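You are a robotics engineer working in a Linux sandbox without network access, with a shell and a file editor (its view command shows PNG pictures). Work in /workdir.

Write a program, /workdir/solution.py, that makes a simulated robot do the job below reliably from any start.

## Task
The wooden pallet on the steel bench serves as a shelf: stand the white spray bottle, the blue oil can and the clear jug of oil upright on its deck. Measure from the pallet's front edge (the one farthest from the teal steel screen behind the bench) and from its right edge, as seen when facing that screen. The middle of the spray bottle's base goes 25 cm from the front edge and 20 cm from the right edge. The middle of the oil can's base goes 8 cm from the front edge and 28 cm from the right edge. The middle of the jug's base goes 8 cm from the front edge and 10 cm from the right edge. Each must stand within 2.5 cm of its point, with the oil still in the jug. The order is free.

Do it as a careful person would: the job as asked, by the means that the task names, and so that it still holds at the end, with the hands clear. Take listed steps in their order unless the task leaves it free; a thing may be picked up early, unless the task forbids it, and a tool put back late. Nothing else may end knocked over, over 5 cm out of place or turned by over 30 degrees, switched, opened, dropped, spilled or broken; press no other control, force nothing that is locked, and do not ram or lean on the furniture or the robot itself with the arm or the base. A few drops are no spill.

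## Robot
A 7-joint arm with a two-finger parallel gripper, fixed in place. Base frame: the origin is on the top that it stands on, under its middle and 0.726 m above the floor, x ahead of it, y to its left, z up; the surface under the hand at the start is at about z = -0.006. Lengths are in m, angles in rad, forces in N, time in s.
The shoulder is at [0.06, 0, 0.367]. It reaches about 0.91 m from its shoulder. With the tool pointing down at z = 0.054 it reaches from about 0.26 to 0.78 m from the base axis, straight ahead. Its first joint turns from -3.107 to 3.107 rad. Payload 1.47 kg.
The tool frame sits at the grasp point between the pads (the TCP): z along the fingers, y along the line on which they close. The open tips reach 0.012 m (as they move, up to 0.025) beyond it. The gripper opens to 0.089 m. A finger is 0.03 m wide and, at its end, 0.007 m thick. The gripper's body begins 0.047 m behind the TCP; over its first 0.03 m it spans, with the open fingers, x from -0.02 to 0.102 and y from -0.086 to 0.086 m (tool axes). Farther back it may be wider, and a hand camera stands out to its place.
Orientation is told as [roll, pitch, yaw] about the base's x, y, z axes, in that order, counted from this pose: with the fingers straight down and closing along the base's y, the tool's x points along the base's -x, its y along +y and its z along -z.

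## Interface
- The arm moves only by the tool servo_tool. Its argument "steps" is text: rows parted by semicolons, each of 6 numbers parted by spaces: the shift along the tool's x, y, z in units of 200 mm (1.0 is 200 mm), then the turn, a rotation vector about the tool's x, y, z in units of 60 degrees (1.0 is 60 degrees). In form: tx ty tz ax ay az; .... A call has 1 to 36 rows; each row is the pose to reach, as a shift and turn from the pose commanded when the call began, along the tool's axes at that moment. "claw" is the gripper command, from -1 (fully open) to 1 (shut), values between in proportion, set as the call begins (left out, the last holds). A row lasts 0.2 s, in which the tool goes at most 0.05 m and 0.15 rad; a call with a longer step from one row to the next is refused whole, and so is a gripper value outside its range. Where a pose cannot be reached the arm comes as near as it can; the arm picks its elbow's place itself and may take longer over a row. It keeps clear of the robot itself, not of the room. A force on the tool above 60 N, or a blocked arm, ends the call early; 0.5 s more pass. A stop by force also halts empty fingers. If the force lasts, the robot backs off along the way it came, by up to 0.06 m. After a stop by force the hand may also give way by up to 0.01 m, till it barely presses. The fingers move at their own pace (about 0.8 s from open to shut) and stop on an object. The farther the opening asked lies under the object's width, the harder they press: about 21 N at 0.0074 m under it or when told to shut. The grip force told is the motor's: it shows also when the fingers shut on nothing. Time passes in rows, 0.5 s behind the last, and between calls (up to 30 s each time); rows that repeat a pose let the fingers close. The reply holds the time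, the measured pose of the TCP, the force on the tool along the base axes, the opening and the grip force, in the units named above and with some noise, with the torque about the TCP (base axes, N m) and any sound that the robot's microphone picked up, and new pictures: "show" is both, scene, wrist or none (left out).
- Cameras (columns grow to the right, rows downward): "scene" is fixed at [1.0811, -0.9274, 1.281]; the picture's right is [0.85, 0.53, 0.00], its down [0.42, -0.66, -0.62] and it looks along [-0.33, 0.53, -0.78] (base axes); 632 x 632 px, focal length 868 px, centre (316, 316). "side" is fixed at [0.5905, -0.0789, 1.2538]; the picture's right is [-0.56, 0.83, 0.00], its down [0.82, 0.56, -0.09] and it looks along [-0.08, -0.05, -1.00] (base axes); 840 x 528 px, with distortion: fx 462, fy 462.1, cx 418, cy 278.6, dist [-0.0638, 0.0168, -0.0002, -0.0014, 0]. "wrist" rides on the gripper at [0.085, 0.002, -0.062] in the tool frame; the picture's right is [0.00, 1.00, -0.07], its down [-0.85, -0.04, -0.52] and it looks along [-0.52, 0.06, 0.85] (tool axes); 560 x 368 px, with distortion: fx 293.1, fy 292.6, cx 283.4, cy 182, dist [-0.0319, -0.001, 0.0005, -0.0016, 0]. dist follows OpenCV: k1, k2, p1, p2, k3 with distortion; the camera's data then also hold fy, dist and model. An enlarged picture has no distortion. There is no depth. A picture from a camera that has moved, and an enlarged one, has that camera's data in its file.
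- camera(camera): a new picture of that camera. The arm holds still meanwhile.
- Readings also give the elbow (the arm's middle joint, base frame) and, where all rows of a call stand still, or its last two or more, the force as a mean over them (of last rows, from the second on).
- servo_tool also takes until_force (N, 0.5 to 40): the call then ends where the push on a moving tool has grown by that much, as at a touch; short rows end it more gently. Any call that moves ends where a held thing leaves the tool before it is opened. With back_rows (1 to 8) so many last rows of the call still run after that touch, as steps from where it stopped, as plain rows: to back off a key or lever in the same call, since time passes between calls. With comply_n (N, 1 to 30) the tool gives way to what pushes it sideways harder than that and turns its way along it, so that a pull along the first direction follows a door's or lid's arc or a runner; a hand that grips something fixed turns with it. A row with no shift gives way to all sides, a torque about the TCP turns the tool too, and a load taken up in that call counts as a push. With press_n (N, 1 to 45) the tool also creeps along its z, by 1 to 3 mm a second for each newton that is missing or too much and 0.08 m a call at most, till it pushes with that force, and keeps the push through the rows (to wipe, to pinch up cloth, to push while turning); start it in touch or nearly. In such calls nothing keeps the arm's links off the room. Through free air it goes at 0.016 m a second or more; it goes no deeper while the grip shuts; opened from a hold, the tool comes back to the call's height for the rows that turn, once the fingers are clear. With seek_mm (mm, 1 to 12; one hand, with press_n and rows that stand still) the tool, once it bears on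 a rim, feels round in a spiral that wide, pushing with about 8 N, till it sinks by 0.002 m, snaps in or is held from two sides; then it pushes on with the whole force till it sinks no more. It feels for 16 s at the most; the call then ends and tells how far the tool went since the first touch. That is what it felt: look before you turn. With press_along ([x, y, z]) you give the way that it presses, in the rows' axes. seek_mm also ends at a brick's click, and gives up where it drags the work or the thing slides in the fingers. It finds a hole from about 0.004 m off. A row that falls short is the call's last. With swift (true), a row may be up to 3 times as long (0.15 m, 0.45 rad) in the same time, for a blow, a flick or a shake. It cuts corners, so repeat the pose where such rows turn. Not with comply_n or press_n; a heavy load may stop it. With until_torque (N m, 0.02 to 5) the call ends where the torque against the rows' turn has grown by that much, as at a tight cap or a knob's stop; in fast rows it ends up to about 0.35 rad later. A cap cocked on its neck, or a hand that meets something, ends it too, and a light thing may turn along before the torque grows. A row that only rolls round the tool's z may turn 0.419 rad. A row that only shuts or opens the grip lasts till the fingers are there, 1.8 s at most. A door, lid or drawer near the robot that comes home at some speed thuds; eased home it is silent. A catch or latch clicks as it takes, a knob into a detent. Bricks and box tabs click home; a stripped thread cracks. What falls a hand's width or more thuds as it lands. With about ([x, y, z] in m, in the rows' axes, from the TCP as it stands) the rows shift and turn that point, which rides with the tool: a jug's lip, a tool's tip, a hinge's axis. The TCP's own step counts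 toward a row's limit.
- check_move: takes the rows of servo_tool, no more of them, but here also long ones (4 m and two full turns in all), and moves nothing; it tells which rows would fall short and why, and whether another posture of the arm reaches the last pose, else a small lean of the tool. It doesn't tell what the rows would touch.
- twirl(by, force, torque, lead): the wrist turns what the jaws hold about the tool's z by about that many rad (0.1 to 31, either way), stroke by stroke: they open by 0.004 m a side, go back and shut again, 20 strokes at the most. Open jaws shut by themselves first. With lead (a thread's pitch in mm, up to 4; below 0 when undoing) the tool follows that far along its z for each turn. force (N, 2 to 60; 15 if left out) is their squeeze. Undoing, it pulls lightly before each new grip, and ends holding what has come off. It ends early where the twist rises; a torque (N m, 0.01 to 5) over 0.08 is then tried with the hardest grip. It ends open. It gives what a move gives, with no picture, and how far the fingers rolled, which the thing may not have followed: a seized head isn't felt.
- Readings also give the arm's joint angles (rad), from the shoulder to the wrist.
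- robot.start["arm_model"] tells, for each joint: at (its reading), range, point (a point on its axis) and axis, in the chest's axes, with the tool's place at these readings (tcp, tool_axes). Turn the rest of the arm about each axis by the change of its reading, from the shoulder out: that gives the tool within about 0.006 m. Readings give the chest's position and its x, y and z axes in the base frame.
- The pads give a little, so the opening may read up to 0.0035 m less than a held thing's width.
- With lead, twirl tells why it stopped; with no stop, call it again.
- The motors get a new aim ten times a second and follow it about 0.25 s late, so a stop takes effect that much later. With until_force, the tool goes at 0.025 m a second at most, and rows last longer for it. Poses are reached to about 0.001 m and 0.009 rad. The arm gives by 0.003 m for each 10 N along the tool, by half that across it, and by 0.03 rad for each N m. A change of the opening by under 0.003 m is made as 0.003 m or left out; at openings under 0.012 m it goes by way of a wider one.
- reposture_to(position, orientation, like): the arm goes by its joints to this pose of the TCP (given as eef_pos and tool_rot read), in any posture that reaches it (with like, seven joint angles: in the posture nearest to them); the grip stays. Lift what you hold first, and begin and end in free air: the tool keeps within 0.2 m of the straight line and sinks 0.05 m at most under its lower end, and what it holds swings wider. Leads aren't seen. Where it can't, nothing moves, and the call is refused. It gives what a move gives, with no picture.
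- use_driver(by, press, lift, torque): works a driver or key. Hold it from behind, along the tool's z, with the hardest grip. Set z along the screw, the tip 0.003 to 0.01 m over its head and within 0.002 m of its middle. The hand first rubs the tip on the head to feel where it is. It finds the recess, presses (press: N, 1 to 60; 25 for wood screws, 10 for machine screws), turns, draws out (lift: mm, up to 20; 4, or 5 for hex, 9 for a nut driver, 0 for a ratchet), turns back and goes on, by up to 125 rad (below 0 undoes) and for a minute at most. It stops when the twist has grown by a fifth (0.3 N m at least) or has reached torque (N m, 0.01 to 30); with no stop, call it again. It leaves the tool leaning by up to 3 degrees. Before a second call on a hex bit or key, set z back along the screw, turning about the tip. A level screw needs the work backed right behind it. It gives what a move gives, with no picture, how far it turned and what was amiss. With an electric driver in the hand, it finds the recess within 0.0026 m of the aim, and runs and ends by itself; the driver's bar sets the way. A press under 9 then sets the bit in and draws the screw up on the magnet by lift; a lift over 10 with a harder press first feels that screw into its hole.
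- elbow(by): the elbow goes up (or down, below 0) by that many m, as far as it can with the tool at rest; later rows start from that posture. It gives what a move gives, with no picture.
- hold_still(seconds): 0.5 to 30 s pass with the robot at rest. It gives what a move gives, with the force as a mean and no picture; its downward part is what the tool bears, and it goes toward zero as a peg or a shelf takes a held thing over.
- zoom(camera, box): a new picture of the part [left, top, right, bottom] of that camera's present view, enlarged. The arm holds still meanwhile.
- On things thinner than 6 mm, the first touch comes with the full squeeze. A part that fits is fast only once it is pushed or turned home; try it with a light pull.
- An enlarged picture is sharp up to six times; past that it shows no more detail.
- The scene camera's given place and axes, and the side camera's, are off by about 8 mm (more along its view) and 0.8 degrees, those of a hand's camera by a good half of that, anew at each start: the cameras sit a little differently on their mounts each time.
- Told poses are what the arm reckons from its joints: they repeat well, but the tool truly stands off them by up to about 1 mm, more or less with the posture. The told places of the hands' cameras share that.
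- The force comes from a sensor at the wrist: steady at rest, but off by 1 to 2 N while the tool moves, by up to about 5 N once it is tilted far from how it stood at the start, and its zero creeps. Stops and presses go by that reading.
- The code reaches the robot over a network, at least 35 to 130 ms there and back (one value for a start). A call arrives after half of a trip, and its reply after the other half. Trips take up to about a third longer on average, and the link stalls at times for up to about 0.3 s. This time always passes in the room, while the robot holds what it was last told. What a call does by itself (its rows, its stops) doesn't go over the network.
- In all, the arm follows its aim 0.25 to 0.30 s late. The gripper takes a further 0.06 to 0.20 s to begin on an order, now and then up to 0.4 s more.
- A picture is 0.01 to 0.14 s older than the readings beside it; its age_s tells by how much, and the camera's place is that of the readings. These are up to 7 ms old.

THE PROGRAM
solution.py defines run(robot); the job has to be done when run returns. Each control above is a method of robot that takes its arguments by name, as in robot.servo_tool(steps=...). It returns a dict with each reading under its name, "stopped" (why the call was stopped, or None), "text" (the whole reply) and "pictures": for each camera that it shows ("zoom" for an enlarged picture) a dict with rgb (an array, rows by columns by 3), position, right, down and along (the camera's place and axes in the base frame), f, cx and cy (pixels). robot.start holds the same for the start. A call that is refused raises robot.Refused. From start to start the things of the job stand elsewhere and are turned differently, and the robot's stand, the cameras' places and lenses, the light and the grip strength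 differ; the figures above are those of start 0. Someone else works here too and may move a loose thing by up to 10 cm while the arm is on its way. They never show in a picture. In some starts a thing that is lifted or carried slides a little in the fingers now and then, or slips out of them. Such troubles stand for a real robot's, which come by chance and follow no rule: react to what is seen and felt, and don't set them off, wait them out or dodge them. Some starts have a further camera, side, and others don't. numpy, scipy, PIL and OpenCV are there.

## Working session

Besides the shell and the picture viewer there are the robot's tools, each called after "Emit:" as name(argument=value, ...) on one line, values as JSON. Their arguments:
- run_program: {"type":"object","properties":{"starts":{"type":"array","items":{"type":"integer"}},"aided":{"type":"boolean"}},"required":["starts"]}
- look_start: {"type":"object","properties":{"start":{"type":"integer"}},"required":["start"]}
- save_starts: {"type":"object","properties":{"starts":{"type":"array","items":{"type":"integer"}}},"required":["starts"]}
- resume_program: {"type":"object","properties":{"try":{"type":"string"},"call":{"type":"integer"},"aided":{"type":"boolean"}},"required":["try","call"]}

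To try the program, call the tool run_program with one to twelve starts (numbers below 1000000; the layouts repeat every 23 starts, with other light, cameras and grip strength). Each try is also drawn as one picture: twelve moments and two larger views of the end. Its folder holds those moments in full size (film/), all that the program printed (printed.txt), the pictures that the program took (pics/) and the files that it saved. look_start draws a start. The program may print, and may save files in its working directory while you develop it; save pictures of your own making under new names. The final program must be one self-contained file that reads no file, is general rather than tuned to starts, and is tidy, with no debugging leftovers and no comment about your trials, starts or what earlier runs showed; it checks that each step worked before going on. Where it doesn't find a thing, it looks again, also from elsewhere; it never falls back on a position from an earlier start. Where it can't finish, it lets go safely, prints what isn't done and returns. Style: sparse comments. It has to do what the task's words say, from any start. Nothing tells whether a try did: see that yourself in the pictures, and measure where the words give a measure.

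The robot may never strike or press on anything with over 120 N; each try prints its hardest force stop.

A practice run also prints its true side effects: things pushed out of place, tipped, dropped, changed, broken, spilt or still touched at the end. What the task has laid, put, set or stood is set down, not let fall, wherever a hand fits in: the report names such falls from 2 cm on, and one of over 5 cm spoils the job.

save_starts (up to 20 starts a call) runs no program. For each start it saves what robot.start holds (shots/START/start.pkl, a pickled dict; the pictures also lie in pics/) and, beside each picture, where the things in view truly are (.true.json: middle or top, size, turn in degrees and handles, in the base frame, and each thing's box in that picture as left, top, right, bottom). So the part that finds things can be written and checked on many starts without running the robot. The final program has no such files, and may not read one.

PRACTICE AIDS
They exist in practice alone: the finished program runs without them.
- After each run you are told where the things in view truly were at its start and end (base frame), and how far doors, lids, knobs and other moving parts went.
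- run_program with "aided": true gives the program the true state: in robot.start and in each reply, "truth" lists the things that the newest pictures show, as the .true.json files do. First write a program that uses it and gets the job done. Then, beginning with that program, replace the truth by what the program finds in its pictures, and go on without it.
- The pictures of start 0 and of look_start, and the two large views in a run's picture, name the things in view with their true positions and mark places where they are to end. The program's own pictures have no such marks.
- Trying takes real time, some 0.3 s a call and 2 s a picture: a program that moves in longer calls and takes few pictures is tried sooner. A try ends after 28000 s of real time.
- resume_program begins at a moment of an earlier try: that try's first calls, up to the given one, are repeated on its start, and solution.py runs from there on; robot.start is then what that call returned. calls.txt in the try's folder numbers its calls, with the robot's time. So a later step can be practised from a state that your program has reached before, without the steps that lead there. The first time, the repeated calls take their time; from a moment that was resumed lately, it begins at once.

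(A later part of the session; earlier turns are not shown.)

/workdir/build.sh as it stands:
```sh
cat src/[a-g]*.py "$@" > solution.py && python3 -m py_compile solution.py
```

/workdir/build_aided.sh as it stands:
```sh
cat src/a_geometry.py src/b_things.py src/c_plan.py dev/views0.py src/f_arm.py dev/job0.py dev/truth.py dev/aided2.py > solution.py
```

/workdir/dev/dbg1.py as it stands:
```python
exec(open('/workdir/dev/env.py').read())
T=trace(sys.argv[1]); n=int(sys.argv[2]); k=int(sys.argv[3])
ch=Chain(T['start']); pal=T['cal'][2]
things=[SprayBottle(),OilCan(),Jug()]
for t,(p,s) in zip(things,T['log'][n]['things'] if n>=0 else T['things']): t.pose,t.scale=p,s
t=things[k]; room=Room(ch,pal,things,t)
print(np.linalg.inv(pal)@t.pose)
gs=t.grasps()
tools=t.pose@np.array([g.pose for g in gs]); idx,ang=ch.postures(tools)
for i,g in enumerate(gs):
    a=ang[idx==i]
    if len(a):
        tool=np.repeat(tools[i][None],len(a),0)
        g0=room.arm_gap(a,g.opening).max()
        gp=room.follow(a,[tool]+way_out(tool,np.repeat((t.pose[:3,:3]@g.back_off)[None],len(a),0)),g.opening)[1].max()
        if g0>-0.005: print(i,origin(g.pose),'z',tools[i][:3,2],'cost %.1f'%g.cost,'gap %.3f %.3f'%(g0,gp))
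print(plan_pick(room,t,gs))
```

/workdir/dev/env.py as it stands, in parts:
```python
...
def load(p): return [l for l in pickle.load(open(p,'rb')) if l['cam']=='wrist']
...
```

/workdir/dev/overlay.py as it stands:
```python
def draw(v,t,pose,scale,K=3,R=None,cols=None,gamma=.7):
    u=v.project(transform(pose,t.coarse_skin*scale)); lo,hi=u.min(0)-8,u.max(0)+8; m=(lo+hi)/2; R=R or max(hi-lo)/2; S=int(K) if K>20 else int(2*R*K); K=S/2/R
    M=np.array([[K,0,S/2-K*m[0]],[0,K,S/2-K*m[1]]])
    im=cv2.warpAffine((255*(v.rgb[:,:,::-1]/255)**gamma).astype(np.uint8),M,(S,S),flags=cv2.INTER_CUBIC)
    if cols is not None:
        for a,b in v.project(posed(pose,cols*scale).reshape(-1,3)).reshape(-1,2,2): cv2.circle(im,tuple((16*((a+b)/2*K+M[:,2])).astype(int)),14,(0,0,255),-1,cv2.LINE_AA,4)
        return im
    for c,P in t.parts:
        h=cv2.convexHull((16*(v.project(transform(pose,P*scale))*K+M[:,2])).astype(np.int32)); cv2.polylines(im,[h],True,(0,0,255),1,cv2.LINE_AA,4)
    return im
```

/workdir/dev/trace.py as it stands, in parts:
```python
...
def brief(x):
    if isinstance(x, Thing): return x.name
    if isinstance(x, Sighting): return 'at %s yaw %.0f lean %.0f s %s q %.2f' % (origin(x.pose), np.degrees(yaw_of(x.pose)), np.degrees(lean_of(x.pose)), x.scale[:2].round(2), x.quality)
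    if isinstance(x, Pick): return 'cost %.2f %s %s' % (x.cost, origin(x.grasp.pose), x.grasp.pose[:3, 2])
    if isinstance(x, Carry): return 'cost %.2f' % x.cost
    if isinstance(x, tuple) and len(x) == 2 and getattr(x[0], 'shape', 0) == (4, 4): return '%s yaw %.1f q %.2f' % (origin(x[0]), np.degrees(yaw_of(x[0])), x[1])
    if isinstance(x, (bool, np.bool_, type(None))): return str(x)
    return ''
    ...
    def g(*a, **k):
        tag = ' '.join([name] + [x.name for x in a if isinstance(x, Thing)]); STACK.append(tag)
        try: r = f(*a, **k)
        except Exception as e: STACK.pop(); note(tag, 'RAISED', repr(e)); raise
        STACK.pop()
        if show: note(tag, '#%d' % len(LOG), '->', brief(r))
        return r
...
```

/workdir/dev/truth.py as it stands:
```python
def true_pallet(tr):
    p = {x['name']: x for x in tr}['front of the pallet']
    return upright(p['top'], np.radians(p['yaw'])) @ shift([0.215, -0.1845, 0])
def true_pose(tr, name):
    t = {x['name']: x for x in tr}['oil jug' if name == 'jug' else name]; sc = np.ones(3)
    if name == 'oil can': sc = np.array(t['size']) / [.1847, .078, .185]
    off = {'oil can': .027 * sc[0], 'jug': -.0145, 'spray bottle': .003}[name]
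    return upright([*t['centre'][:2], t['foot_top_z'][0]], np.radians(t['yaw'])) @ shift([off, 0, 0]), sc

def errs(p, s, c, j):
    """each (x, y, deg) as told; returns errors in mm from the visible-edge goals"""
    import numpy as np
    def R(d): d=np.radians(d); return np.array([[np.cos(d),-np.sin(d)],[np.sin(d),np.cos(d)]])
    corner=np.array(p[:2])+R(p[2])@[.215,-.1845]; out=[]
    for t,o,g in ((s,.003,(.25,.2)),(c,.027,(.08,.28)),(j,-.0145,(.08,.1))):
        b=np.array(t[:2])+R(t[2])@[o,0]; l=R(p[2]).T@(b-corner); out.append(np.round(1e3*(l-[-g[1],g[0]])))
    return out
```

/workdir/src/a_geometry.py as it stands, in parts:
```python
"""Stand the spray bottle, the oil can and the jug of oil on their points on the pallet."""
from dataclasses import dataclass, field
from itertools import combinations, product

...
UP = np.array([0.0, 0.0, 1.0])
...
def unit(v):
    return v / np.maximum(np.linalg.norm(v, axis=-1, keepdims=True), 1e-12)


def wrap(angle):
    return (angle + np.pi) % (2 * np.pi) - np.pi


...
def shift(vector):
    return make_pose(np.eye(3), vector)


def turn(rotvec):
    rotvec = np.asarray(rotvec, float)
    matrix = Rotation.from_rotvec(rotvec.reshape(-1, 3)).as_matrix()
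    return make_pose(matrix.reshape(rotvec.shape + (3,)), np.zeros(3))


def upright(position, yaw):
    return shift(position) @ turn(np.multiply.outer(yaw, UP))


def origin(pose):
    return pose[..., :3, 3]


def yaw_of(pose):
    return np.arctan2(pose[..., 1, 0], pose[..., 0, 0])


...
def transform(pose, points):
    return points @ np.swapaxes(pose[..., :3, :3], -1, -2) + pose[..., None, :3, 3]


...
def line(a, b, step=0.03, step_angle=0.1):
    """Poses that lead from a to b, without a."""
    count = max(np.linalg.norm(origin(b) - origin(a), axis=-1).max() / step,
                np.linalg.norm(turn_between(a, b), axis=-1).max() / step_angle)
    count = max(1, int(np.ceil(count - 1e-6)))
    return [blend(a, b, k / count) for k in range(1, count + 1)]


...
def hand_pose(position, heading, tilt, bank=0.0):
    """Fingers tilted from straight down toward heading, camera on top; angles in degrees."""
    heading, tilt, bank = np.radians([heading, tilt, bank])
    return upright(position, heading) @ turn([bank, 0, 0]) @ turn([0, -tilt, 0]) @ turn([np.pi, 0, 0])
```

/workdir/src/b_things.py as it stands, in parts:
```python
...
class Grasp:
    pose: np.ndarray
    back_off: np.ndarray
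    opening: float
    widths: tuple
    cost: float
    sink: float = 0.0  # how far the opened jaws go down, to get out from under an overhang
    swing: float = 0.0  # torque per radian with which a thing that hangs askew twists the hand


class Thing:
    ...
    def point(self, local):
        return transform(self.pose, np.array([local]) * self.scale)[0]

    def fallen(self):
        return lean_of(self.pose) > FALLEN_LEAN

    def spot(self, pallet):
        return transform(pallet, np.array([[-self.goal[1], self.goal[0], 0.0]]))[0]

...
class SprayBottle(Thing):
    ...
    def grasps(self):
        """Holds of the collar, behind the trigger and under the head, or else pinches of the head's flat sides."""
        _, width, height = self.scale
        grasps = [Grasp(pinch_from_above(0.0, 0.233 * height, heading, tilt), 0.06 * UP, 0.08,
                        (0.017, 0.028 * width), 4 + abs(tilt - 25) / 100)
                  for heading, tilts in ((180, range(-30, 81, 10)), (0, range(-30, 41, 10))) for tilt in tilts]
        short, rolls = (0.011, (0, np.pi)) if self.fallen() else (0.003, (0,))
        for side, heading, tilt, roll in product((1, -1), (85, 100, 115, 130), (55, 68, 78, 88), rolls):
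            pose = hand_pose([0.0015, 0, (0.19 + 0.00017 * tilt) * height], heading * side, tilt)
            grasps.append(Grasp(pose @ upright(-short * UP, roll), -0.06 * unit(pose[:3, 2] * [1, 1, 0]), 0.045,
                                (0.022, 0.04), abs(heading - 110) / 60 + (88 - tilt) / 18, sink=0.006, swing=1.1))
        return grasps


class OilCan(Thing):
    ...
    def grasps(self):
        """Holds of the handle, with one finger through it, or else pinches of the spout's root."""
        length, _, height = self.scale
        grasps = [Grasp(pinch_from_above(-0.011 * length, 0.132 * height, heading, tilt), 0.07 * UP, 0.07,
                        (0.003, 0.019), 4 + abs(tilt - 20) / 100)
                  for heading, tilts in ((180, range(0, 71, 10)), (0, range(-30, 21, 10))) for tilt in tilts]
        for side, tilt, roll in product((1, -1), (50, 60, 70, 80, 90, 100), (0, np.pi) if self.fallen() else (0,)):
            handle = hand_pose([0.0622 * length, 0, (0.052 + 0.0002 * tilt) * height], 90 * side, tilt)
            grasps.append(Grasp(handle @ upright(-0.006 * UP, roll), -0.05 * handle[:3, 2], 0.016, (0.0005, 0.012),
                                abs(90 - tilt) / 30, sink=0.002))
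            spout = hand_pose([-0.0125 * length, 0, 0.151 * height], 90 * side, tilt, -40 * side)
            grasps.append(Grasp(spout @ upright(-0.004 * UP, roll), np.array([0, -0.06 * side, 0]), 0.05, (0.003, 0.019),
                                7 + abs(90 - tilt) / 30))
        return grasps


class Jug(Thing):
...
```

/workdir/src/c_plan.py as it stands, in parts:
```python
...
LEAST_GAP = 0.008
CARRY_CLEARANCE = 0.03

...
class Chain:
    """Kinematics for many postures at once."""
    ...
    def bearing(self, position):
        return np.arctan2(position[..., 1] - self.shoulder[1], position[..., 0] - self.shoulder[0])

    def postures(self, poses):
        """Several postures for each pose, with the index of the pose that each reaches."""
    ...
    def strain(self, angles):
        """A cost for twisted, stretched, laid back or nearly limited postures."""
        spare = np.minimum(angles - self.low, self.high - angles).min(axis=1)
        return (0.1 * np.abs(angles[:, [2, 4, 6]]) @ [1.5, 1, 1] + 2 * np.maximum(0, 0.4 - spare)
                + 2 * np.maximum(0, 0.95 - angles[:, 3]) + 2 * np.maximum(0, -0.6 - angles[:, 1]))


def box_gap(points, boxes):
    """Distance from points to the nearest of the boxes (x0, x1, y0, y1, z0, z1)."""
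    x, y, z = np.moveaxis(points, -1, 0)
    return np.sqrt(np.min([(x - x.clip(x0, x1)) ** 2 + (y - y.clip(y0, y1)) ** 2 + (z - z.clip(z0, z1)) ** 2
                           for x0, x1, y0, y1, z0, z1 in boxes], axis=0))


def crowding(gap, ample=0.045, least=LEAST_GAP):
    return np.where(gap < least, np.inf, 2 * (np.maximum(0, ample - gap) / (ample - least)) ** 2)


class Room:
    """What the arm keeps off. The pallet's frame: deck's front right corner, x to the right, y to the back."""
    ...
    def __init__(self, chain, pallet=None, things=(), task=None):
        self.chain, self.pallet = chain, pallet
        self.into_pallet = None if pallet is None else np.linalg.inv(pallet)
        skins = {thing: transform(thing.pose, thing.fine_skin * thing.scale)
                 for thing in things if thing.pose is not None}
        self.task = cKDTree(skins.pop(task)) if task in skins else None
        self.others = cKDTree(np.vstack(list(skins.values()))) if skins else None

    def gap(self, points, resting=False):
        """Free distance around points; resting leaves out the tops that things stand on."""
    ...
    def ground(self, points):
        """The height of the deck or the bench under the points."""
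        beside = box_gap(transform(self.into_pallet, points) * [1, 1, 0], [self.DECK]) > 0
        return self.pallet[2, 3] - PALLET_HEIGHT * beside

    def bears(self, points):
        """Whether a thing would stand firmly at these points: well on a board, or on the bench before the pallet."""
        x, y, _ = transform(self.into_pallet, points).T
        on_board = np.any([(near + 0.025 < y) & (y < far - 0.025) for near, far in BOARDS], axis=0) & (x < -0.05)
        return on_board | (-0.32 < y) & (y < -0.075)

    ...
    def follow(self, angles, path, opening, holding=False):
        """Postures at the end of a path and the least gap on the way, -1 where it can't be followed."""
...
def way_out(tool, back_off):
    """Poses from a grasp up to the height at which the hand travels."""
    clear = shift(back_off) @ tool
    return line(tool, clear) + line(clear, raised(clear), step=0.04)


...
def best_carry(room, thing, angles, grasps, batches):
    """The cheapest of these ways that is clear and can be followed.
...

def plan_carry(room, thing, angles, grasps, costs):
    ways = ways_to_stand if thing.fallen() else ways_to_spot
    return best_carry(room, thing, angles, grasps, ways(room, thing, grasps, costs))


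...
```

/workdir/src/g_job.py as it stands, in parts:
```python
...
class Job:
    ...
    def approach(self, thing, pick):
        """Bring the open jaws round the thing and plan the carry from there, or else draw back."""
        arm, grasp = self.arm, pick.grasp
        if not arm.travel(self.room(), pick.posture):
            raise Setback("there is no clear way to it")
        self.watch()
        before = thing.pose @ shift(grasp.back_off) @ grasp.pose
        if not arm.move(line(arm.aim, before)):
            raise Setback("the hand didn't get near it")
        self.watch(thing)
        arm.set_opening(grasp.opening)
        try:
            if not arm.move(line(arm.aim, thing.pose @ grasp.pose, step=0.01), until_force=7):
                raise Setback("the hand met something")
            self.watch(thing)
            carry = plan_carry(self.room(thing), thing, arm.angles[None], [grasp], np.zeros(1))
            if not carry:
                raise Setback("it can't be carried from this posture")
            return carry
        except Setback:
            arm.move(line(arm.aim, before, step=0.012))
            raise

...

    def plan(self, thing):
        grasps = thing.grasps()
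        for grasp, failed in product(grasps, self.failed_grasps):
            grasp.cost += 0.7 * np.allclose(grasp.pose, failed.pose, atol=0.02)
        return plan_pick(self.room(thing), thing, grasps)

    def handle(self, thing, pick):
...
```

```bash
cd /workdir && export OMP_NUM_THREADS=1 && cp -r src dev/src_v021 && python - <<'E'
def sub(p,a,b):
    s=open(p).read(); assert s.count(a)==1,(p,a,s.count(a)); open(p,'w').write(s.replace(a,b))
sub('src/a_geometry.py','from dataclasses import dataclass, field\n','from copy import copy\nfrom dataclasses import dataclass\n')
sub('src/b_things.py','''    cost: float
    sink''','''    cost: float
    firm: bool = True
    sink''')
sub('src/b_things.py','(0.017, 0.028 * width), 4 + abs(tilt - 25) / 100)','(0.017, 0.028 * width), 4 + abs(tilt - 25) / 100, firm=False)')
sub('src/b_things.py','(0.003, 0.019), 4 + abs(tilt - 20) / 100)','(0.003, 0.019), 4 + abs(tilt - 20) / 100, firm=False)')
sub('src/b_things.py','7 + abs(90 - tilt) / 30))','7 + abs(90 - tilt) / 30, firm=False))')
p='src/c_plan.py'
sub(p,'''        self.chain, self.pallet = chain, pallet
''','''        self.chain, self.pallet = chain, pallet
        self.bystanders = [thing for thing in things if thing is not task]
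''')
s=open(p).read(); i=s.index('def plan_carry(')
s=s[:i]+'''def ways_aside(thing, goal, costs):
    """One batch of ways that take the thing to a pose nearby, barely off the ground."""
    poses = np.array([thing.pose, *line(thing.pose, goal)])[:, None].repeat(len(costs), axis=1)
    return [(np.arange(len(costs)), costs, costs, shift(SKIM_CLEARANCE * UP) @ poses, poses[-1])]


def plan_carry(room, thing, angles, grasps, costs, aside=None):
    if aside is None:
        batches = (ways_to_stand if thing.fallen() else ways_to_spot)(room, thing, grasps, costs)
    else:
        batches = ways_aside(thing, aside, costs)
    return best_carry(room, thing, angles, grasps, batches)


@dataclass
class Pick:
    cost: float
    grasp: Grasp
    posture: np.ndarray  # at the height of travel, over the grasp
    aside: np.ndarray  # where the thing goes, if it is only shifted


def plan_pick(room, thing, grasps, aside=None):
    """The best of these grasps with which the thing can also be carried."""
    chain = room.chain
    tools = thing.pose @ np.array([grasp.pose for grasp in grasps])
    back_offs = np.array([grasp.back_off for grasp in grasps]) @ thing.pose[:3, :3].T
    openings = np.array([grasp.opening for grasp in grasps])
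    index, angles = chain.postures(tools)
    costs = np.array([grasp.cost for grasp in grasps])[index] + chain.strain(angles)
    above = angles.copy()
    for opening in set(openings[index]):
        group = np.flatnonzero(openings[index] == opening)
        tool = tools[index[group]]
        above[group], gap = room.follow(angles[group], [tool] + way_out(tool, back_offs[index[group]]), opening)
        costs[group] += crowding(gap) + 0.3 * chain.strain(above[group])
    ranked = np.argsort(costs)[:np.isfinite(costs).sum()]
    ranked = [k for n, k in enumerate(ranked) if np.sum(index[ranked[:n]] == index[k]) < 2][:60]
    carry = ranked and plan_carry(room, thing, angles[ranked], [grasps[k] for k in index[ranked]], costs[ranked], aside)
    if not carry:
        return None
    k = ranked[carry.choice]
    return Pick(carry.cost, grasps[index[k]], above[k], aside)


def plan_shift(room, thing, grasps, wanted):
    """A pick that turns and shifts the thing over the ground, so that one of the wanted grasps can take it on."""
    random, skin = np.random.default_rng(0), thing.coarse_skin * thing.scale
    belly, found = thing.point(0.4 * np.array(thing.middle)), []
    for size in np.linspace(0.2, 1, 400):
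        move, spin = size * random.normal(0, [0.12, 0.12, 0]), wrap(size * random.normal(0, 1.5))
        shifted = copy(thing)
        shifted.pose = upright(belly + move, spin) @ shift(-belly) @ thing.pose
        way = np.array([thing.pose, *line(thing.pose, shifted.pose)])
        deck_gap = box_gap(transform(room.into_pallet @ way, skin), [room.DECK]).min(1)
        if (not room.bears(belly + [move]) or np.ptp(room.ground(origin(way)))
                or deck_gap.min() < min(deck_gap[0] - 0.002, 0.015)):
            continue
        onward = plan_pick(Room(room.chain, room.pallet, [shifted, *room.bystanders], shifted), shifted, wanted)
        pick = onward and plan_pick(room, thing, grasps, shifted.pose)
        if pick:
            pick.cost += onward.cost + 8 * np.linalg.norm(move) + 0.3 * abs(spin)
            found.append(pick)
        if len(found) == 12:
            break
    return min(found, key=lambda pick: pick.cost, default=None)
'''
open(p,'w').write(s)
p='src/g_job.py'
sub(p,'[grasp], np.zeros(1))','[grasp], np.zeros(1), pick.aside)')
sub(p,'''    def plan(self, thing):
        grasps = thing.grasps()
''','''    def plan(self, thing):
        """A pick of the thing. Where no firm hold can be had as it stands, it is shifted first."""
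        room, grasps = self.room(thing), thing.grasps()
''')
sub(p,'''        return plan_pick(self.room(thing), thing, grasps)
''','''        pick = plan_pick(room, thing, grasps)
        if pick and (pick.grasp.firm or thing.fallen() or thing.tries > 2):
            return pick
        return plan_shift(room, thing, grasps, [grasp for grasp in grasps if grasp.firm or thing.fallen()]) or pick
''')
E
grep -n 'field' src/*.py | grep -v _field | head; cat > dev/tshift.py <<'E'
import pickle,json,time,sys
exec(''.join(open(f'/workdir/src/{f}.py').read() for f in ['a_geometry','b_things','c_plan']))
np.set_printoptions(precision=3,suppress=True,linewidth=170)
exec(open('/workdir/dev/truth.py').read())
def ds(p): z=p.grasp.pose[:3,2]; return 'c%.2f x%.0f az%.0f t%.0f'%(p.cost,1e3*p.grasp.pose[0,3],np.degrees(np.arctan2(z[1],z[0])),np.degrees(np.arccos(-z[2])))
for i in ([int(a) for a in sys.argv[1:]] or range(23)):
    s=pickle.load(open(f'shots/{i}/start.pkl','rb')); ch=Chain(s)
    tr=json.load(open(f'shots/{i}/pics/000_scene.true.json'))['things']
    things=[SprayBottle(),OilCan(),Jug()]; pal=true_pallet(tr); ip=np.linalg.inv(pal)
    for t in things: t.pose,t.scale=true_pose(tr,t.name)
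    t=things[0]; t.pose=upright(t.spot(pal),ch.bearing(t.spot(pal))+np.pi)
    t=things[1]; room=Room(ch,pal,things,t); gs=t.grasps(); t0=time.time()
    p=plan_shift(room,t,gs,[g for g in gs if g.firm])
    if not p: print(i,'NONE','%.0fs'%(time.time()-t0)); continue
    print(i,origin(ip@t.pose)[:2],'->',origin(ip@p.aside)[:2],'yaw %.0f'%np.degrees(yaw_of(ip@p.aside)),ds(p),'%.0fs'%(time.time()-t0),end=' then ')
    t.pose=p.aside; print(ds(plan_pick(Room(ch,pal,things,t),t,gs)),flush=True)
E
(python dev/tshift.py 2 6 8 10 > /tmp/a.txt 2>&1 & python dev/tshift.py 13 17 19 1 > /tmp/b.txt 2>&1; wait); cat /tmp/a.txt /tmp/b.txt
```

```text
src/d_views.py:32:    field = np.dstack([(dx ** 2 - dy ** 2).sum(2), 2 * (dx * dy).sum(2)])
src/d_views.py:33:    return field / (2.2 * blurred(energy, 2.5) + 3 * np.median(energy))[..., None]
Traceback (most recent call last):
  File "/workdir/dev/tshift.py", line 13, in <module>
    p=plan_shift(room,t,gs,[g for g in gs if g.firm])
  File "<string>", line 680, in plan_shift
  File "<string>", line 659, in plan_pick
  File "<string>", line 631, in plan_carry
  File "<string>", line 624, in ways_aside
NameError: name 'SKIM_CLEARANCE' is not defined. Did you mean: 'CARRY_CLEARANCE'?
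Traceback (most recent call last):
  File "/workdir/dev/tshift.py", line 13, in <module>
    p=plan_shift(room,t,gs,[g for g in gs if g.firm])
  File "<string>", line 680, in plan_shift
  File "<string>", line 659, in plan_pick
  File "<string>", line 631, in plan_carry
  File "<string>", line 624, in ways_aside
NameError: name 'SKIM_CLEARANCE' is not defined. Did you mean: 'CARRY_CLEARANCE'?
```

```bash
cd /workdir && export OMP_NUM_THREADS=1 && sed -i 's/^CARRY_CLEARANCE = 0.03/CARRY_CLEARANCE = 0.03\nSKIM_CLEARANCE = 0.012/' src/c_plan.py && (python dev/tshift.py 2 6 8 10 > /tmp/a.txt 2>&1 & python dev/tshift.py 13 17 19 1 > /tmp/b.txt 2>&1; wait); cat /tmp/a.txt /tmp/b.txt; python - <<'E'
import json,pickle
exec(''.join(open(f'/workdir/src/{f}.py').read() for f in ['a_geometry']))
exec(open('/workdir/dev/truth.py').read())
np.set_printoptions(precision=3,suppress=True,linewidth=170)
import glob,collections
R=collections.defaultdict(list)
for i in range(23):
    tr={x['name']:x for f in glob.glob(f'/workdir/shots/{i}/pics/*.true.json') for x in json.load(open(f))['things']}
    ip=np.linalg.inv(true_pallet(tr.values()))
    for n,x in tr.items():
        if 'centre' in x: R[n].append(np.r_[transform(ip,np.array([x['centre']]))[0],x.get('size',[0,0,0])])
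for n,v in R.items():
    v=np.array(v)
    if v[:,1].min()<0.1: print(n,len(v),v.min(0)[:3],v.max(0)[:3],v.mean(0)[3:])
E
```

```text
2 [-0.164 -0.098] -> [-0.086 -0.111] yaw 62 c7.83 x-12 az-0 t10 14s then c5.48 x-6 az180 t50
6 [-0.04  -0.208] -> [-0.088 -0.243] yaw 63 c7.93 x-9 az180 t20 12s then c3.35 x60 az90 t50
8 [-0.161 -0.083] -> [-0.15  -0.145] yaw 79 c7.69 x-10 az180 t20 12s then c4.09 x66 az90 t50
10 [-0.194 -0.085] -> [-0.195 -0.126] yaw 45 c11.92 x-14 az70 t67 12s then c2.71 x66 az90 t70
13 [-0.516 -0.201] -> [-0.546 -0.21 ] yaw 57 c12.05 x-13 az77 t75 15s then c3.33 x61 az90 t50
17 [-0.592 -0.172] -> [-0.547 -0.282] yaw 107 c14.62 x-10 az90 t0 82s then c7.15 x58 az-90 t60
19 [-0.48  -0.184] -> [-0.498 -0.245] yaw 88 c11.61 x-13 az77 t75 16s then c3.48 x60 az90 t50
1 NONE 31s
spray bottle 23 [-0.324 -0.333  0.004] [ 0.212 -0.008  0.005] [0.111 0.058 0.27 ]
oil can 23 [-0.59  -0.31  -0.044] [-0.034 -0.112 -0.032] [0.184 0.078 0.184]
oil jug 23 [-0.128 -0.312 -0.058] [ 0.343 -0.053 -0.057] [0.173 0.12  0.145]
spray bottle trigger 14 [-0.361 -0.332  0.095] [ 0.176 -0.008  0.096] [0. 0. 0.]
steel sleeve 10 [ 0.121  0.084 -0.082] [ 0.208  0.255 -0.055] [0.08  0.024 0.024]
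flapped carton near flap 7 [ 0.429  0.066 -0.036] [ 0.431  0.076 -0.036] [0. 0. 0.]
lined carton near flap 1 [-0.532 -0.021  0.145] [-0.532 -0.021  0.145] [0. 0. 0.]
```

```bash
cd /workdir && export OMP_NUM_THREADS=1 && cat > dev/sub.py <<'E'
def sub(p,a,b):
    p='/workdir/src/'+p; s=open(p).read(); assert s.count(a)==1,(p,a,s.count(a)); open(p,'w').write(s.replace(a,b))
E
python - <<'E'
exec(open('dev/sub.py').read())
sub('c_plan.py','(y < -0.075)','(y < -0.125)')
sub('c_plan.py','np.linspace(0.2, 1, 400)','np.linspace(0.4, 1, 300)')
sub('c_plan.py','len(found) == 12','len(found) == 16')
sub('g_job.py','''        pick = plan_pick(room, thing, grasps)
        if pick and (pick.grasp.firm or thing.fallen() or thing.tries > 2):
            return pick
        return plan_shift(room, thing, grasps, [grasp for grasp in grasps if grasp.firm or thing.fallen()]) or pick
''','''        wanted = [grasp for grasp in grasps if grasp.firm or thing.fallen() or thing.tries > 3]
        return (plan_pick(room, thing, wanted) or plan_shift(room, thing, grasps, wanted)
                or plan_pick(room, thing, grasps))
''')
E
sed -i 's/Room(ch,pal,things,t),t,gs)/Room(ch,pal,things,t),t,[g for g in gs if g.firm])/' dev/tshift.py
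echo 'p=plan_shift(room,t,gs,gs); print(p, np.linalg.inv(pal)@p.aside)' >> dev/dbg1.py
(python dev/tshift.py 2 6 8 10 19 > /tmp/a.txt 2>&1 & python dev/tshift.py 13 17  > /tmp/b.txt 2>&1; wait); cat /tmp/a.txt /tmp/b.txt; time python dev/dbg1.py 021_1020 -1 1
```

```text
2 [-0.164 -0.098] -> [-0.191 -0.183] yaw 86 c7.26 x-12 az-0 t10 15s then c1.72 x62 az90 t70
6 [-0.04  -0.208] -> [-0.062 -0.244] yaw 62 c7.83 x-10 az180 t10 16s then c2.89 x60 az90 t70
8 [-0.161 -0.083] -> [-0.177 -0.137] yaw -166 c7.53 x-12 az-90 t0 18s then c2.06 x66 az-90 t70
10 [-0.194 -0.085] -> [-0.232 -0.165] yaw 80 c11.97 x-14 az70 t67 16s then c2.28 x66 az90 t50
19 [-0.48  -0.184] -> [-0.445 -0.218] yaw 78 c11.66 x-13 az77 t75 26s then c2.97 x60 az90 t50
13 [-0.516 -0.201] -> [-0.552 -0.206] yaw 59 c12.29 x-13 az77 t75 25s then c3.24 x61 az90 t50
17 [-0.592 -0.172] -> [-0.599 -0.296] yaw 99 c15.04 x-10 az90 t0 46s then c7.50 x58 az-90 t50
[[-0.55  0.32 -0.77 -0.23]
 [ 0.71 -0.3  -0.63 -0.09]
 [-0.44 -0.9  -0.06 -0.09]
 [ 0.    0.    0.    1.  ]]
NoneTraceback (most recent call last):
  File "/workdir/dev/dbg1.py", line 18, in <module>
    p=plan_shift(room,t,gs,gs); print(p, np.linalg.inv(pal)@p.aside)
                                                            ^^^^^^^
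AttributeError: 'NoneType' object has no attribute 'aside'

real	0m59.026s
user	0m58.441s
sys	0m0.555s
```

```bash
cd /workdir && cat dev/tfall.py
```

```text
exec(open('/workdir/dev/env.py').read()); exec(open('/workdir/dev/overlay.py').read())
ims=[]; t=SprayBottle()
for n in ('010_309','010_713','010_410'):
    p=[p for p in LOGS if nm(p)==n][0]; L=load(p); c=calib(p); room=Room(None,c[2])
    A=[l for l in L if l['tag']==t.name][-2:]; V=[mk(l,c) for l in A]; near=origin(true_pose(A[0]['truth'],t.name)[0])
    t0=time.time(); s=search(t,V,room,near,.3,standing=False)
    print(n,s.quality,np.degrees(lean_of(s.pose)),transform(s.pose,np.array([[0,0,.135]]))*1e3,[x for x in A[0]['truth'] if x['name']==t.name],time.time()-t0)
    for v in V: ims.append(draw(v,t,s.pose,s.scale,K=400,cols=np.vstack(list(outline(t,stretched(s.pose,s.scale),v,.004).values()))))
sheet(ims[::2]+ims[1::2],3,'v/a.jpg')
```

```bash
cd /workdir && export OMP_NUM_THREADS=1 && python - <<'E'
exec(open('dev/sub.py').read())
sub('b_things.py','''        short, rolls = (0.011, (0, np.pi)) if self.fallen() else (0.003, (0,))
        for side, heading, tilt, roll in product((1, -1), (85, 100, 115, 130), (55, 68, 78, 88), rolls):
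            pose = hand_pose([0.0015, 0, (0.19 + 0.00017 * tilt) * height], heading * side, tilt)
''','''        short = 0.011 if self.fallen() else 0.003
        for (side, tilt, roll), heading in product(self.sides(55, 68, 78, 88), (85, 100, 115, 130)):
            pose = hand_pose([0.0015, 0, (0.19 + 0.00017 * tilt) * height], heading * side, tilt)
''')
sub('b_things.py','product((1, -1), (50, 60, 70, 80, 90, 100), (0, np.pi) if self.fallen() else (0,)):','self.sides(50, 60, 70, 80, 90):')
sub('b_things.py','''    def spot(self, pallet):''','''    def sides(self, *tilts):
        """Sides, tilts and rolls with which a hand can come at it; there are more where it lies."""
        if self.fallen():
            return product((1, -1), (*tilts, 100, 112, 125, 140), (0, np.pi))
        return product((1, -1), tilts, (0,))

    def spot(self, pallet):''')
E
cat > dev/tlie.py <<'E'
import pickle,json,time,sys
exec(''.join(open(f'/workdir/src/{f}.py').read() for f in ['a_geometry','b_things','c_plan']))
np.set_printoptions(precision=3,suppress=True,linewidth=170)
exec(open('/workdir/dev/truth.py').read())
def ds(p):
    if not p: return 'None'
    z=p.grasp.pose[:3,2]; return 'c%.2f x%.0f az%.0f t%.0f'%(p.cost,1e3*p.grasp.pose[0,3],np.degrees(np.arctan2(z[1],z[0])),np.degrees(np.arccos(-z[2])))
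k=int(sys.argv[1])
for i in ([int(a) for a in sys.argv[2:]] or range(23)):
    rg=np.random.default_rng(i)
    s=pickle.load(open(f'shots/{i}/start.pkl','rb')); ch=Chain(s)
    tr=json.load(open(f'shots/{i}/pics/000_scene.true.json'))['things']
    things=[SprayBottle(),OilCan(),Jug()]; pal=true_pallet(tr); ip=np.linalg.inv(pal)
    for t in things: t.pose,t.scale=true_pose(tr,t.name)
    for t in things[:k]: t.pose=upright(t.spot(pal),ch.bearing(t.spot(pal))+np.pi)
    t=things[k]; room=Room(ch,pal,things,t); a,b=origin(t.pose),t.spot(pal)
    while 1:
        c=a+(b-a)*rg.uniform(0,1)+rg.normal(0,[.05,.05,0]); c[2]=room.ground(c[None])[0]
        P=upright(c,rg.uniform(-3.14,3.14))@turn([np.pi/2,0,0])@turn(rg.choice([-.45*k,np.pi+.45*k])*UP)@shift(-.5*np.array(t.middle))
        pts=transform(P,t.coarse_skin*t.scale); P=shift((c[2]-pts[:,2].min())*UP)@P; pts=transform(P,t.coarse_skin*t.scale)
        if room.gap(pts+.004*UP).min()>0.001: break
    t.pose=P; room=Room(ch,pal,things,t); gs=t.grasps(); t0=time.time()
    p=plan_pick(room,t,gs); print(i,origin(ip@P),'dir',(ip@P)[:2,2],'d %.2f'%np.linalg.norm((t.point([0,0,.2-.05*k])-ch.shoulder)[:2]),ds(p),'' if p else 'shift '+ds(plan_shift(room,t,gs,gs)),'%.0fs'%(time.time()-t0),flush=True)
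E
time python dev/dbg1.py 021_1020 -1 1 | cut -c1-200 | head -12; (timeout 500 python dev/tlie.py 0 > /tmp/a.txt 2>&1 & timeout 500 python dev/tlie.py 1  > /tmp/b.txt 2>&1; wait); cat /tmp/a.txt /tmp/b.txt
```

```text
[[-0.55  0.32 -0.77 -0.23]
 [ 0.71 -0.3  -0.63 -0.09]
 [-0.44 -0.9  -0.06 -0.09]
 [ 0.    0.    0.    1.  ]]
None
Still running in the background as job /tmp/bash_jobs.1000/b31e709965ce (pid 5654).Traceback (most recent call last):
  File "/workdir/dev/dbg1.py", line 18, in <module>
    p=plan_shift(room,t,gs,gs); print(p, np.linalg.inv(pal)@p.aside)
                                                            ^^^^^^^
AttributeError: 'NoneType' object has no attribute 'aside'

real	1m20.313s
user	1m19.710s
sys	0m0.570s
```

```bash
sleep 10; cd /workdir; cat /tmp/a.txt /tmp/b.txt; export OMP_NUM_THREADS=1; sed -i '$d' dev/dbg1.py; sed -i 's/if g0>-0.005/if g0>-0.03/' dev/dbg1.py; python dev/dbg1.py 021_1020 -1 1 | cut -c1-200 | head -40
```

```text
0 [-0.11   0.103  0.03 ] dir [-0.922 -0.386] d 0.69 c7.42 x1 az85 t112  2s
1 [-0.152  0.107  0.03 ] dir [-0.71   0.704] d 0.82 c9.20 x1 az-85 t125  3s
2 [-0.088  0.117  0.03 ] dir [0.559 0.829] d 0.67 c8.25 x6 az115 t112  3s
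3 [ 0.036 -0.156 -0.1  ] dir [-0.259 -0.966] d 0.49 c3.99 x1 az-85 t100  3s
4 [-0.239  0.088  0.03 ] dir [0.006 1.   ] d 0.89 None shift None 74s
5 [-0.097  0.22   0.03 ] dir [ 0.334 -0.943] d 0.50 c6.91 x1 az-85 t125  1s
6 [-0.08   0.123  0.03 ] dir [-0.881  0.474] d 0.92 None shift None 46s
7 [-0.125  0.173  0.03 ] dir [ 0.884 -0.468] d 0.56 c8.29 x3 az-100 t88  2s
8 [-0.191  0.103  0.03 ] dir [ 0.668 -0.744] d 0.48 c5.37 x1 az-85 t112  1s
0 [-0.303 -0.046 -0.093] dir [-0.922 -0.386] d 0.79 None shift None 36s
1 [-0.477 -0.036 -0.089] dir [ 0.916 -0.402] d 0.75 c15.46 x-15 az62 t61  1s
2 [-0.242  0.023  0.036] dir [0.559 0.829] d 0.74 c16.06 x-13 az90 t90  3s
3 [-0.176 -0.203 -0.09 ] dir [-0.259 -0.966] d 0.67 c10.71 x-13 az-77 t75  1s
4 [-0.154  0.106  0.041] dir [-0.963 -0.271] d 0.86 c16.56 x-12 az-114 t116  2s
5 [-0.218  0.083  0.039] dir [ 0.334 -0.943] d 0.60 c8.05 x-7 az180 t40  1s
6 [-0.277  0.062  0.037] dir [ 0.96 -0.28] d 0.74 None shift c20.88 x-13 az70 t67 122s
7 [-0.164 -0.201 -0.092] dir [ 0.892 -0.452] d 0.59 c11.37 x-12 az84 t82  1s
8 [-0.257  0.148  0.041] dir [ 0.058 -0.998] d 0.68 c14.04 x-13 az-96 t98  3s
9 [-0.193  0.08   0.038] dir [-0.57   0.822] d 0.87 None shift None 44s
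10 [-0.256  0.043  0.041] dir [0.661 0.75 ] d 0.74 None shift None 70s
11 [-0.165 -0.203 -0.089] dir [ 0.802 -0.597] d 0.47 c10.52 x-12 az-90 t90  2s
12 [-0.362 -0.164 -0.092] dir [ 0.994 -0.105] d 0.67 c12.50 x-13 az-84 t82  1s
13 [-0.215  0.128  0.04 ] dir [ 0.961 -0.278] d 0.48 c14.47 x-12 az90 t90  3s
14 [-0.196 -0.     0.038] dir [-0.102  0.995] d 0.73 None shift None 9s
15 [-0.283  0.038  0.039] dir [0.395 0.919] d 0.78 None shift None 121s
16 [-0.385 -0.166 -0.09 ] dir [ 0.889 -0.457] d 0.67 c13.18 x-14 az70 t67  2s
[[-0.55  0.32 -0.77 -0.23]
 [ 0.71 -0.3  -0.63 -0.09]
 [-0.44 -0.9  -0.06 -0.09]
 [ 0.    0.    0.    1.  ]]
None
```

```bash
cd /workdir; export OMP_NUM_THREADS=1; cat >> dev/dbg1.py <<'E'
print(len(idx))
for i,g in enumerate(gs):
    if tools[i][2,2]<-.5 and g.cost>6.9: 
        r=unit((origin(tools[i])-ch.shoulder)*[1,1,0]); print(i,'d %.3f'%np.linalg.norm((origin(tools[i])-ch.shoulder)[:2]),'z %.3f'%tools[i][2,3],'out %.2f'%(tools[i][:3,2]@r),'down %.2f'%tools[i][2,2],(idx==i).sum())
E
python dev/dbg1.py 021_1020 -1 1 | cut -c1-200 | tail -20
```

```text
 [-0.44 -0.9  -0.06 -0.09]
 [ 0.    0.    0.    1.  ]]
None
0
15 d 0.749 z 0.039 out -0.40 down -0.84 0
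17 d 0.749 z 0.039 out -0.40 down -0.84 0
19 d 0.749 z 0.039 out -0.40 down -0.89 0
21 d 0.749 z 0.039 out -0.40 down -0.89 0
23 d 0.749 z 0.039 out -0.38 down -0.92 0
25 d 0.749 z 0.039 out -0.38 down -0.92 0
27 d 0.748 z 0.039 out -0.35 down -0.93 0
29 d 0.748 z 0.039 out -0.35 down -0.93 0
31 d 0.748 z 0.039 out -0.32 down -0.90 0
33 d 0.748 z 0.039 out -0.32 down -0.90 0
35 d 0.748 z 0.039 out -0.27 down -0.84 0
37 d 0.748 z 0.039 out -0.27 down -0.84 0
39 d 0.748 z 0.038 out -0.21 down -0.75 0
41 d 0.748 z 0.038 out -0.21 down -0.75 0
43 d 0.748 z 0.038 out -0.13 down -0.60 0
45 d 0.748 z 0.038 out -0.13 down -0.60 0
```

```bash
cd /workdir; export OMP_NUM_THREADS=1; python - <<'E'
exec(open('dev/sub.py').read())
sub('b_things.py','''            spout = hand_pose([-0.0125 * length, 0, 0.151 * height], 90 * side, tilt, -40 * side)
            grasps.append(Grasp(spout @ upright(-0.004 * UP, roll), np.array([0, -0.06 * side, 0]), 0.05, (0.003, 0.019),
                                7 + abs(90 - tilt) / 30, firm=False))
''','''            for around in (0, 0.4, -0.4, 0.8, -0.8) if self.fallen() else (0,):
                spout = (shift([-0.0125 * length, 0, 0.151 * height]) @ turn(around * np.array([-0.64, 0, 0.77]))
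                         @ hand_pose(np.zeros(3), 90 * side, tilt, -40 * side) @ upright(-0.004 * UP, roll))
                grasps.append(Grasp(spout, -0.06 * spout[:3, 2], 0.04, (0.003, 0.019),
                                    7 + abs(90 - tilt) / 30 + abs(around), firm=False))
''')
E
sed -i '/^print(len(idx))/,$d' dev/dbg1.py; echo 'p=plan_shift(room,t,gs,gs); print(p and np.linalg.inv(pal)@p.aside)' >> dev/dbg1.py;  sed -i 's/if g0>-0.03/if g0>0.003/' dev/dbg1.py; python dev/dbg1.py 021_1020 -1 1 | cut -c1-200 | tail -22; sed -i "s/'cost %.2f %s %s' % (x.cost,/('cost %.2f %s %s' + ' ASIDE' * (x.aside is not None)) % (x.cost,/" dev/trace.py; sh build.sh dev/trace.py; cat dev/sum.py
```

```text
[[-0.55  0.32 -0.77 -0.23]
 [ 0.71 -0.3  -0.63 -0.09]
 [-0.44 -0.9  -0.06 -0.09]
 [ 0.    0.    0.    1.  ]]
31 [-0.02 -0.    0.16] z [ 0.45 -0.08 -0.89] cost 8.8 gap 0.011 -1.000
37 [-0.02 -0.    0.16] z [ 0.45 -0.08 -0.89] cost 8.8 gap 0.011 -1.000
43 [-0.02 -0.    0.16] z [ 0.39  0.08 -0.92] cost 8.5 gap 0.012 0.012
49 [-0.02 -0.    0.16] z [ 0.39  0.08 -0.92] cost 8.5 gap 0.012 0.012
55 [-0.02 -0.    0.16] z [ 0.31  0.23 -0.92] cost 8.1 gap 0.013 0.013
61 [-0.02 -0.    0.16] z [ 0.31  0.23 -0.92] cost 8.1 gap 0.008 0.008
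67 [-0.02 -0.    0.16] z [ 0.23  0.39 -0.89] cost 7.8 gap 0.012 0.012
79 [-0.02 -0.    0.16] z [ 0.14  0.52 -0.84] cost 8.1 gap 0.005 0.005
None
[[-0.89  0.42  0.14 -0.27]
 [-0.1   0.12 -0.99 -0.12]
 [-0.44 -0.9  -0.06 -0.09]
 [ 0.    0.    0.    1.  ]]
import re,glob,sys,numpy as np
def P(l): return [np.array(eval(x)) for x in re.findall(r'\[[^]]*\]',l)]
for f in sorted(glob.glob('/workdir/runs/%s_*/notes.txt'%sys.argv[1])):
    L=open(f).read().split('\n'); out=[]
    for i,l in enumerate(L):
        m=re.search(r' plan (\w+).*cost ([\d.]+) \[(.*?)\] \[(.*?)\]',l)
        if m:
            o=[float(x) for x in m[3].split()]; z=[float(x) for x in m[4].split()]; seg=[]
            for x in L[i+1:]:
                if ' plan ' in x: break
                seg.append(x)
            w=[x.split(' w ')[1].split()[0] for x in seg if re.search('carry .*servo_tool',x)]
            g=[P(x)[0][2] for x in seg if re.search('carry .*servo_tool',x)]; td=[P(x)[0][2] for x in seg if 'touch_down hold' in x]
            sl='%.0f'%(1e3*((td[-1]-g[0]+.05)%.13-.05)) if td else '-'
            out.append('%s c%s x%.0f t%.0f w%s slid %s give %d'%(m[1],m[2],1e3*o[0],np.degrees(np.arccos(-z[2])),'/'.join('%.1f'%(1e3*float(x)) for x in w),sl,sum(bool(re.search('let_go .*hold',x)) for x in seg)))
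        if 'REFUSED' in l or 'HEARD' in l: out.append(l.strip()[:60])
    print(f.split('/')[-2][9:],' | '.join(out))
```

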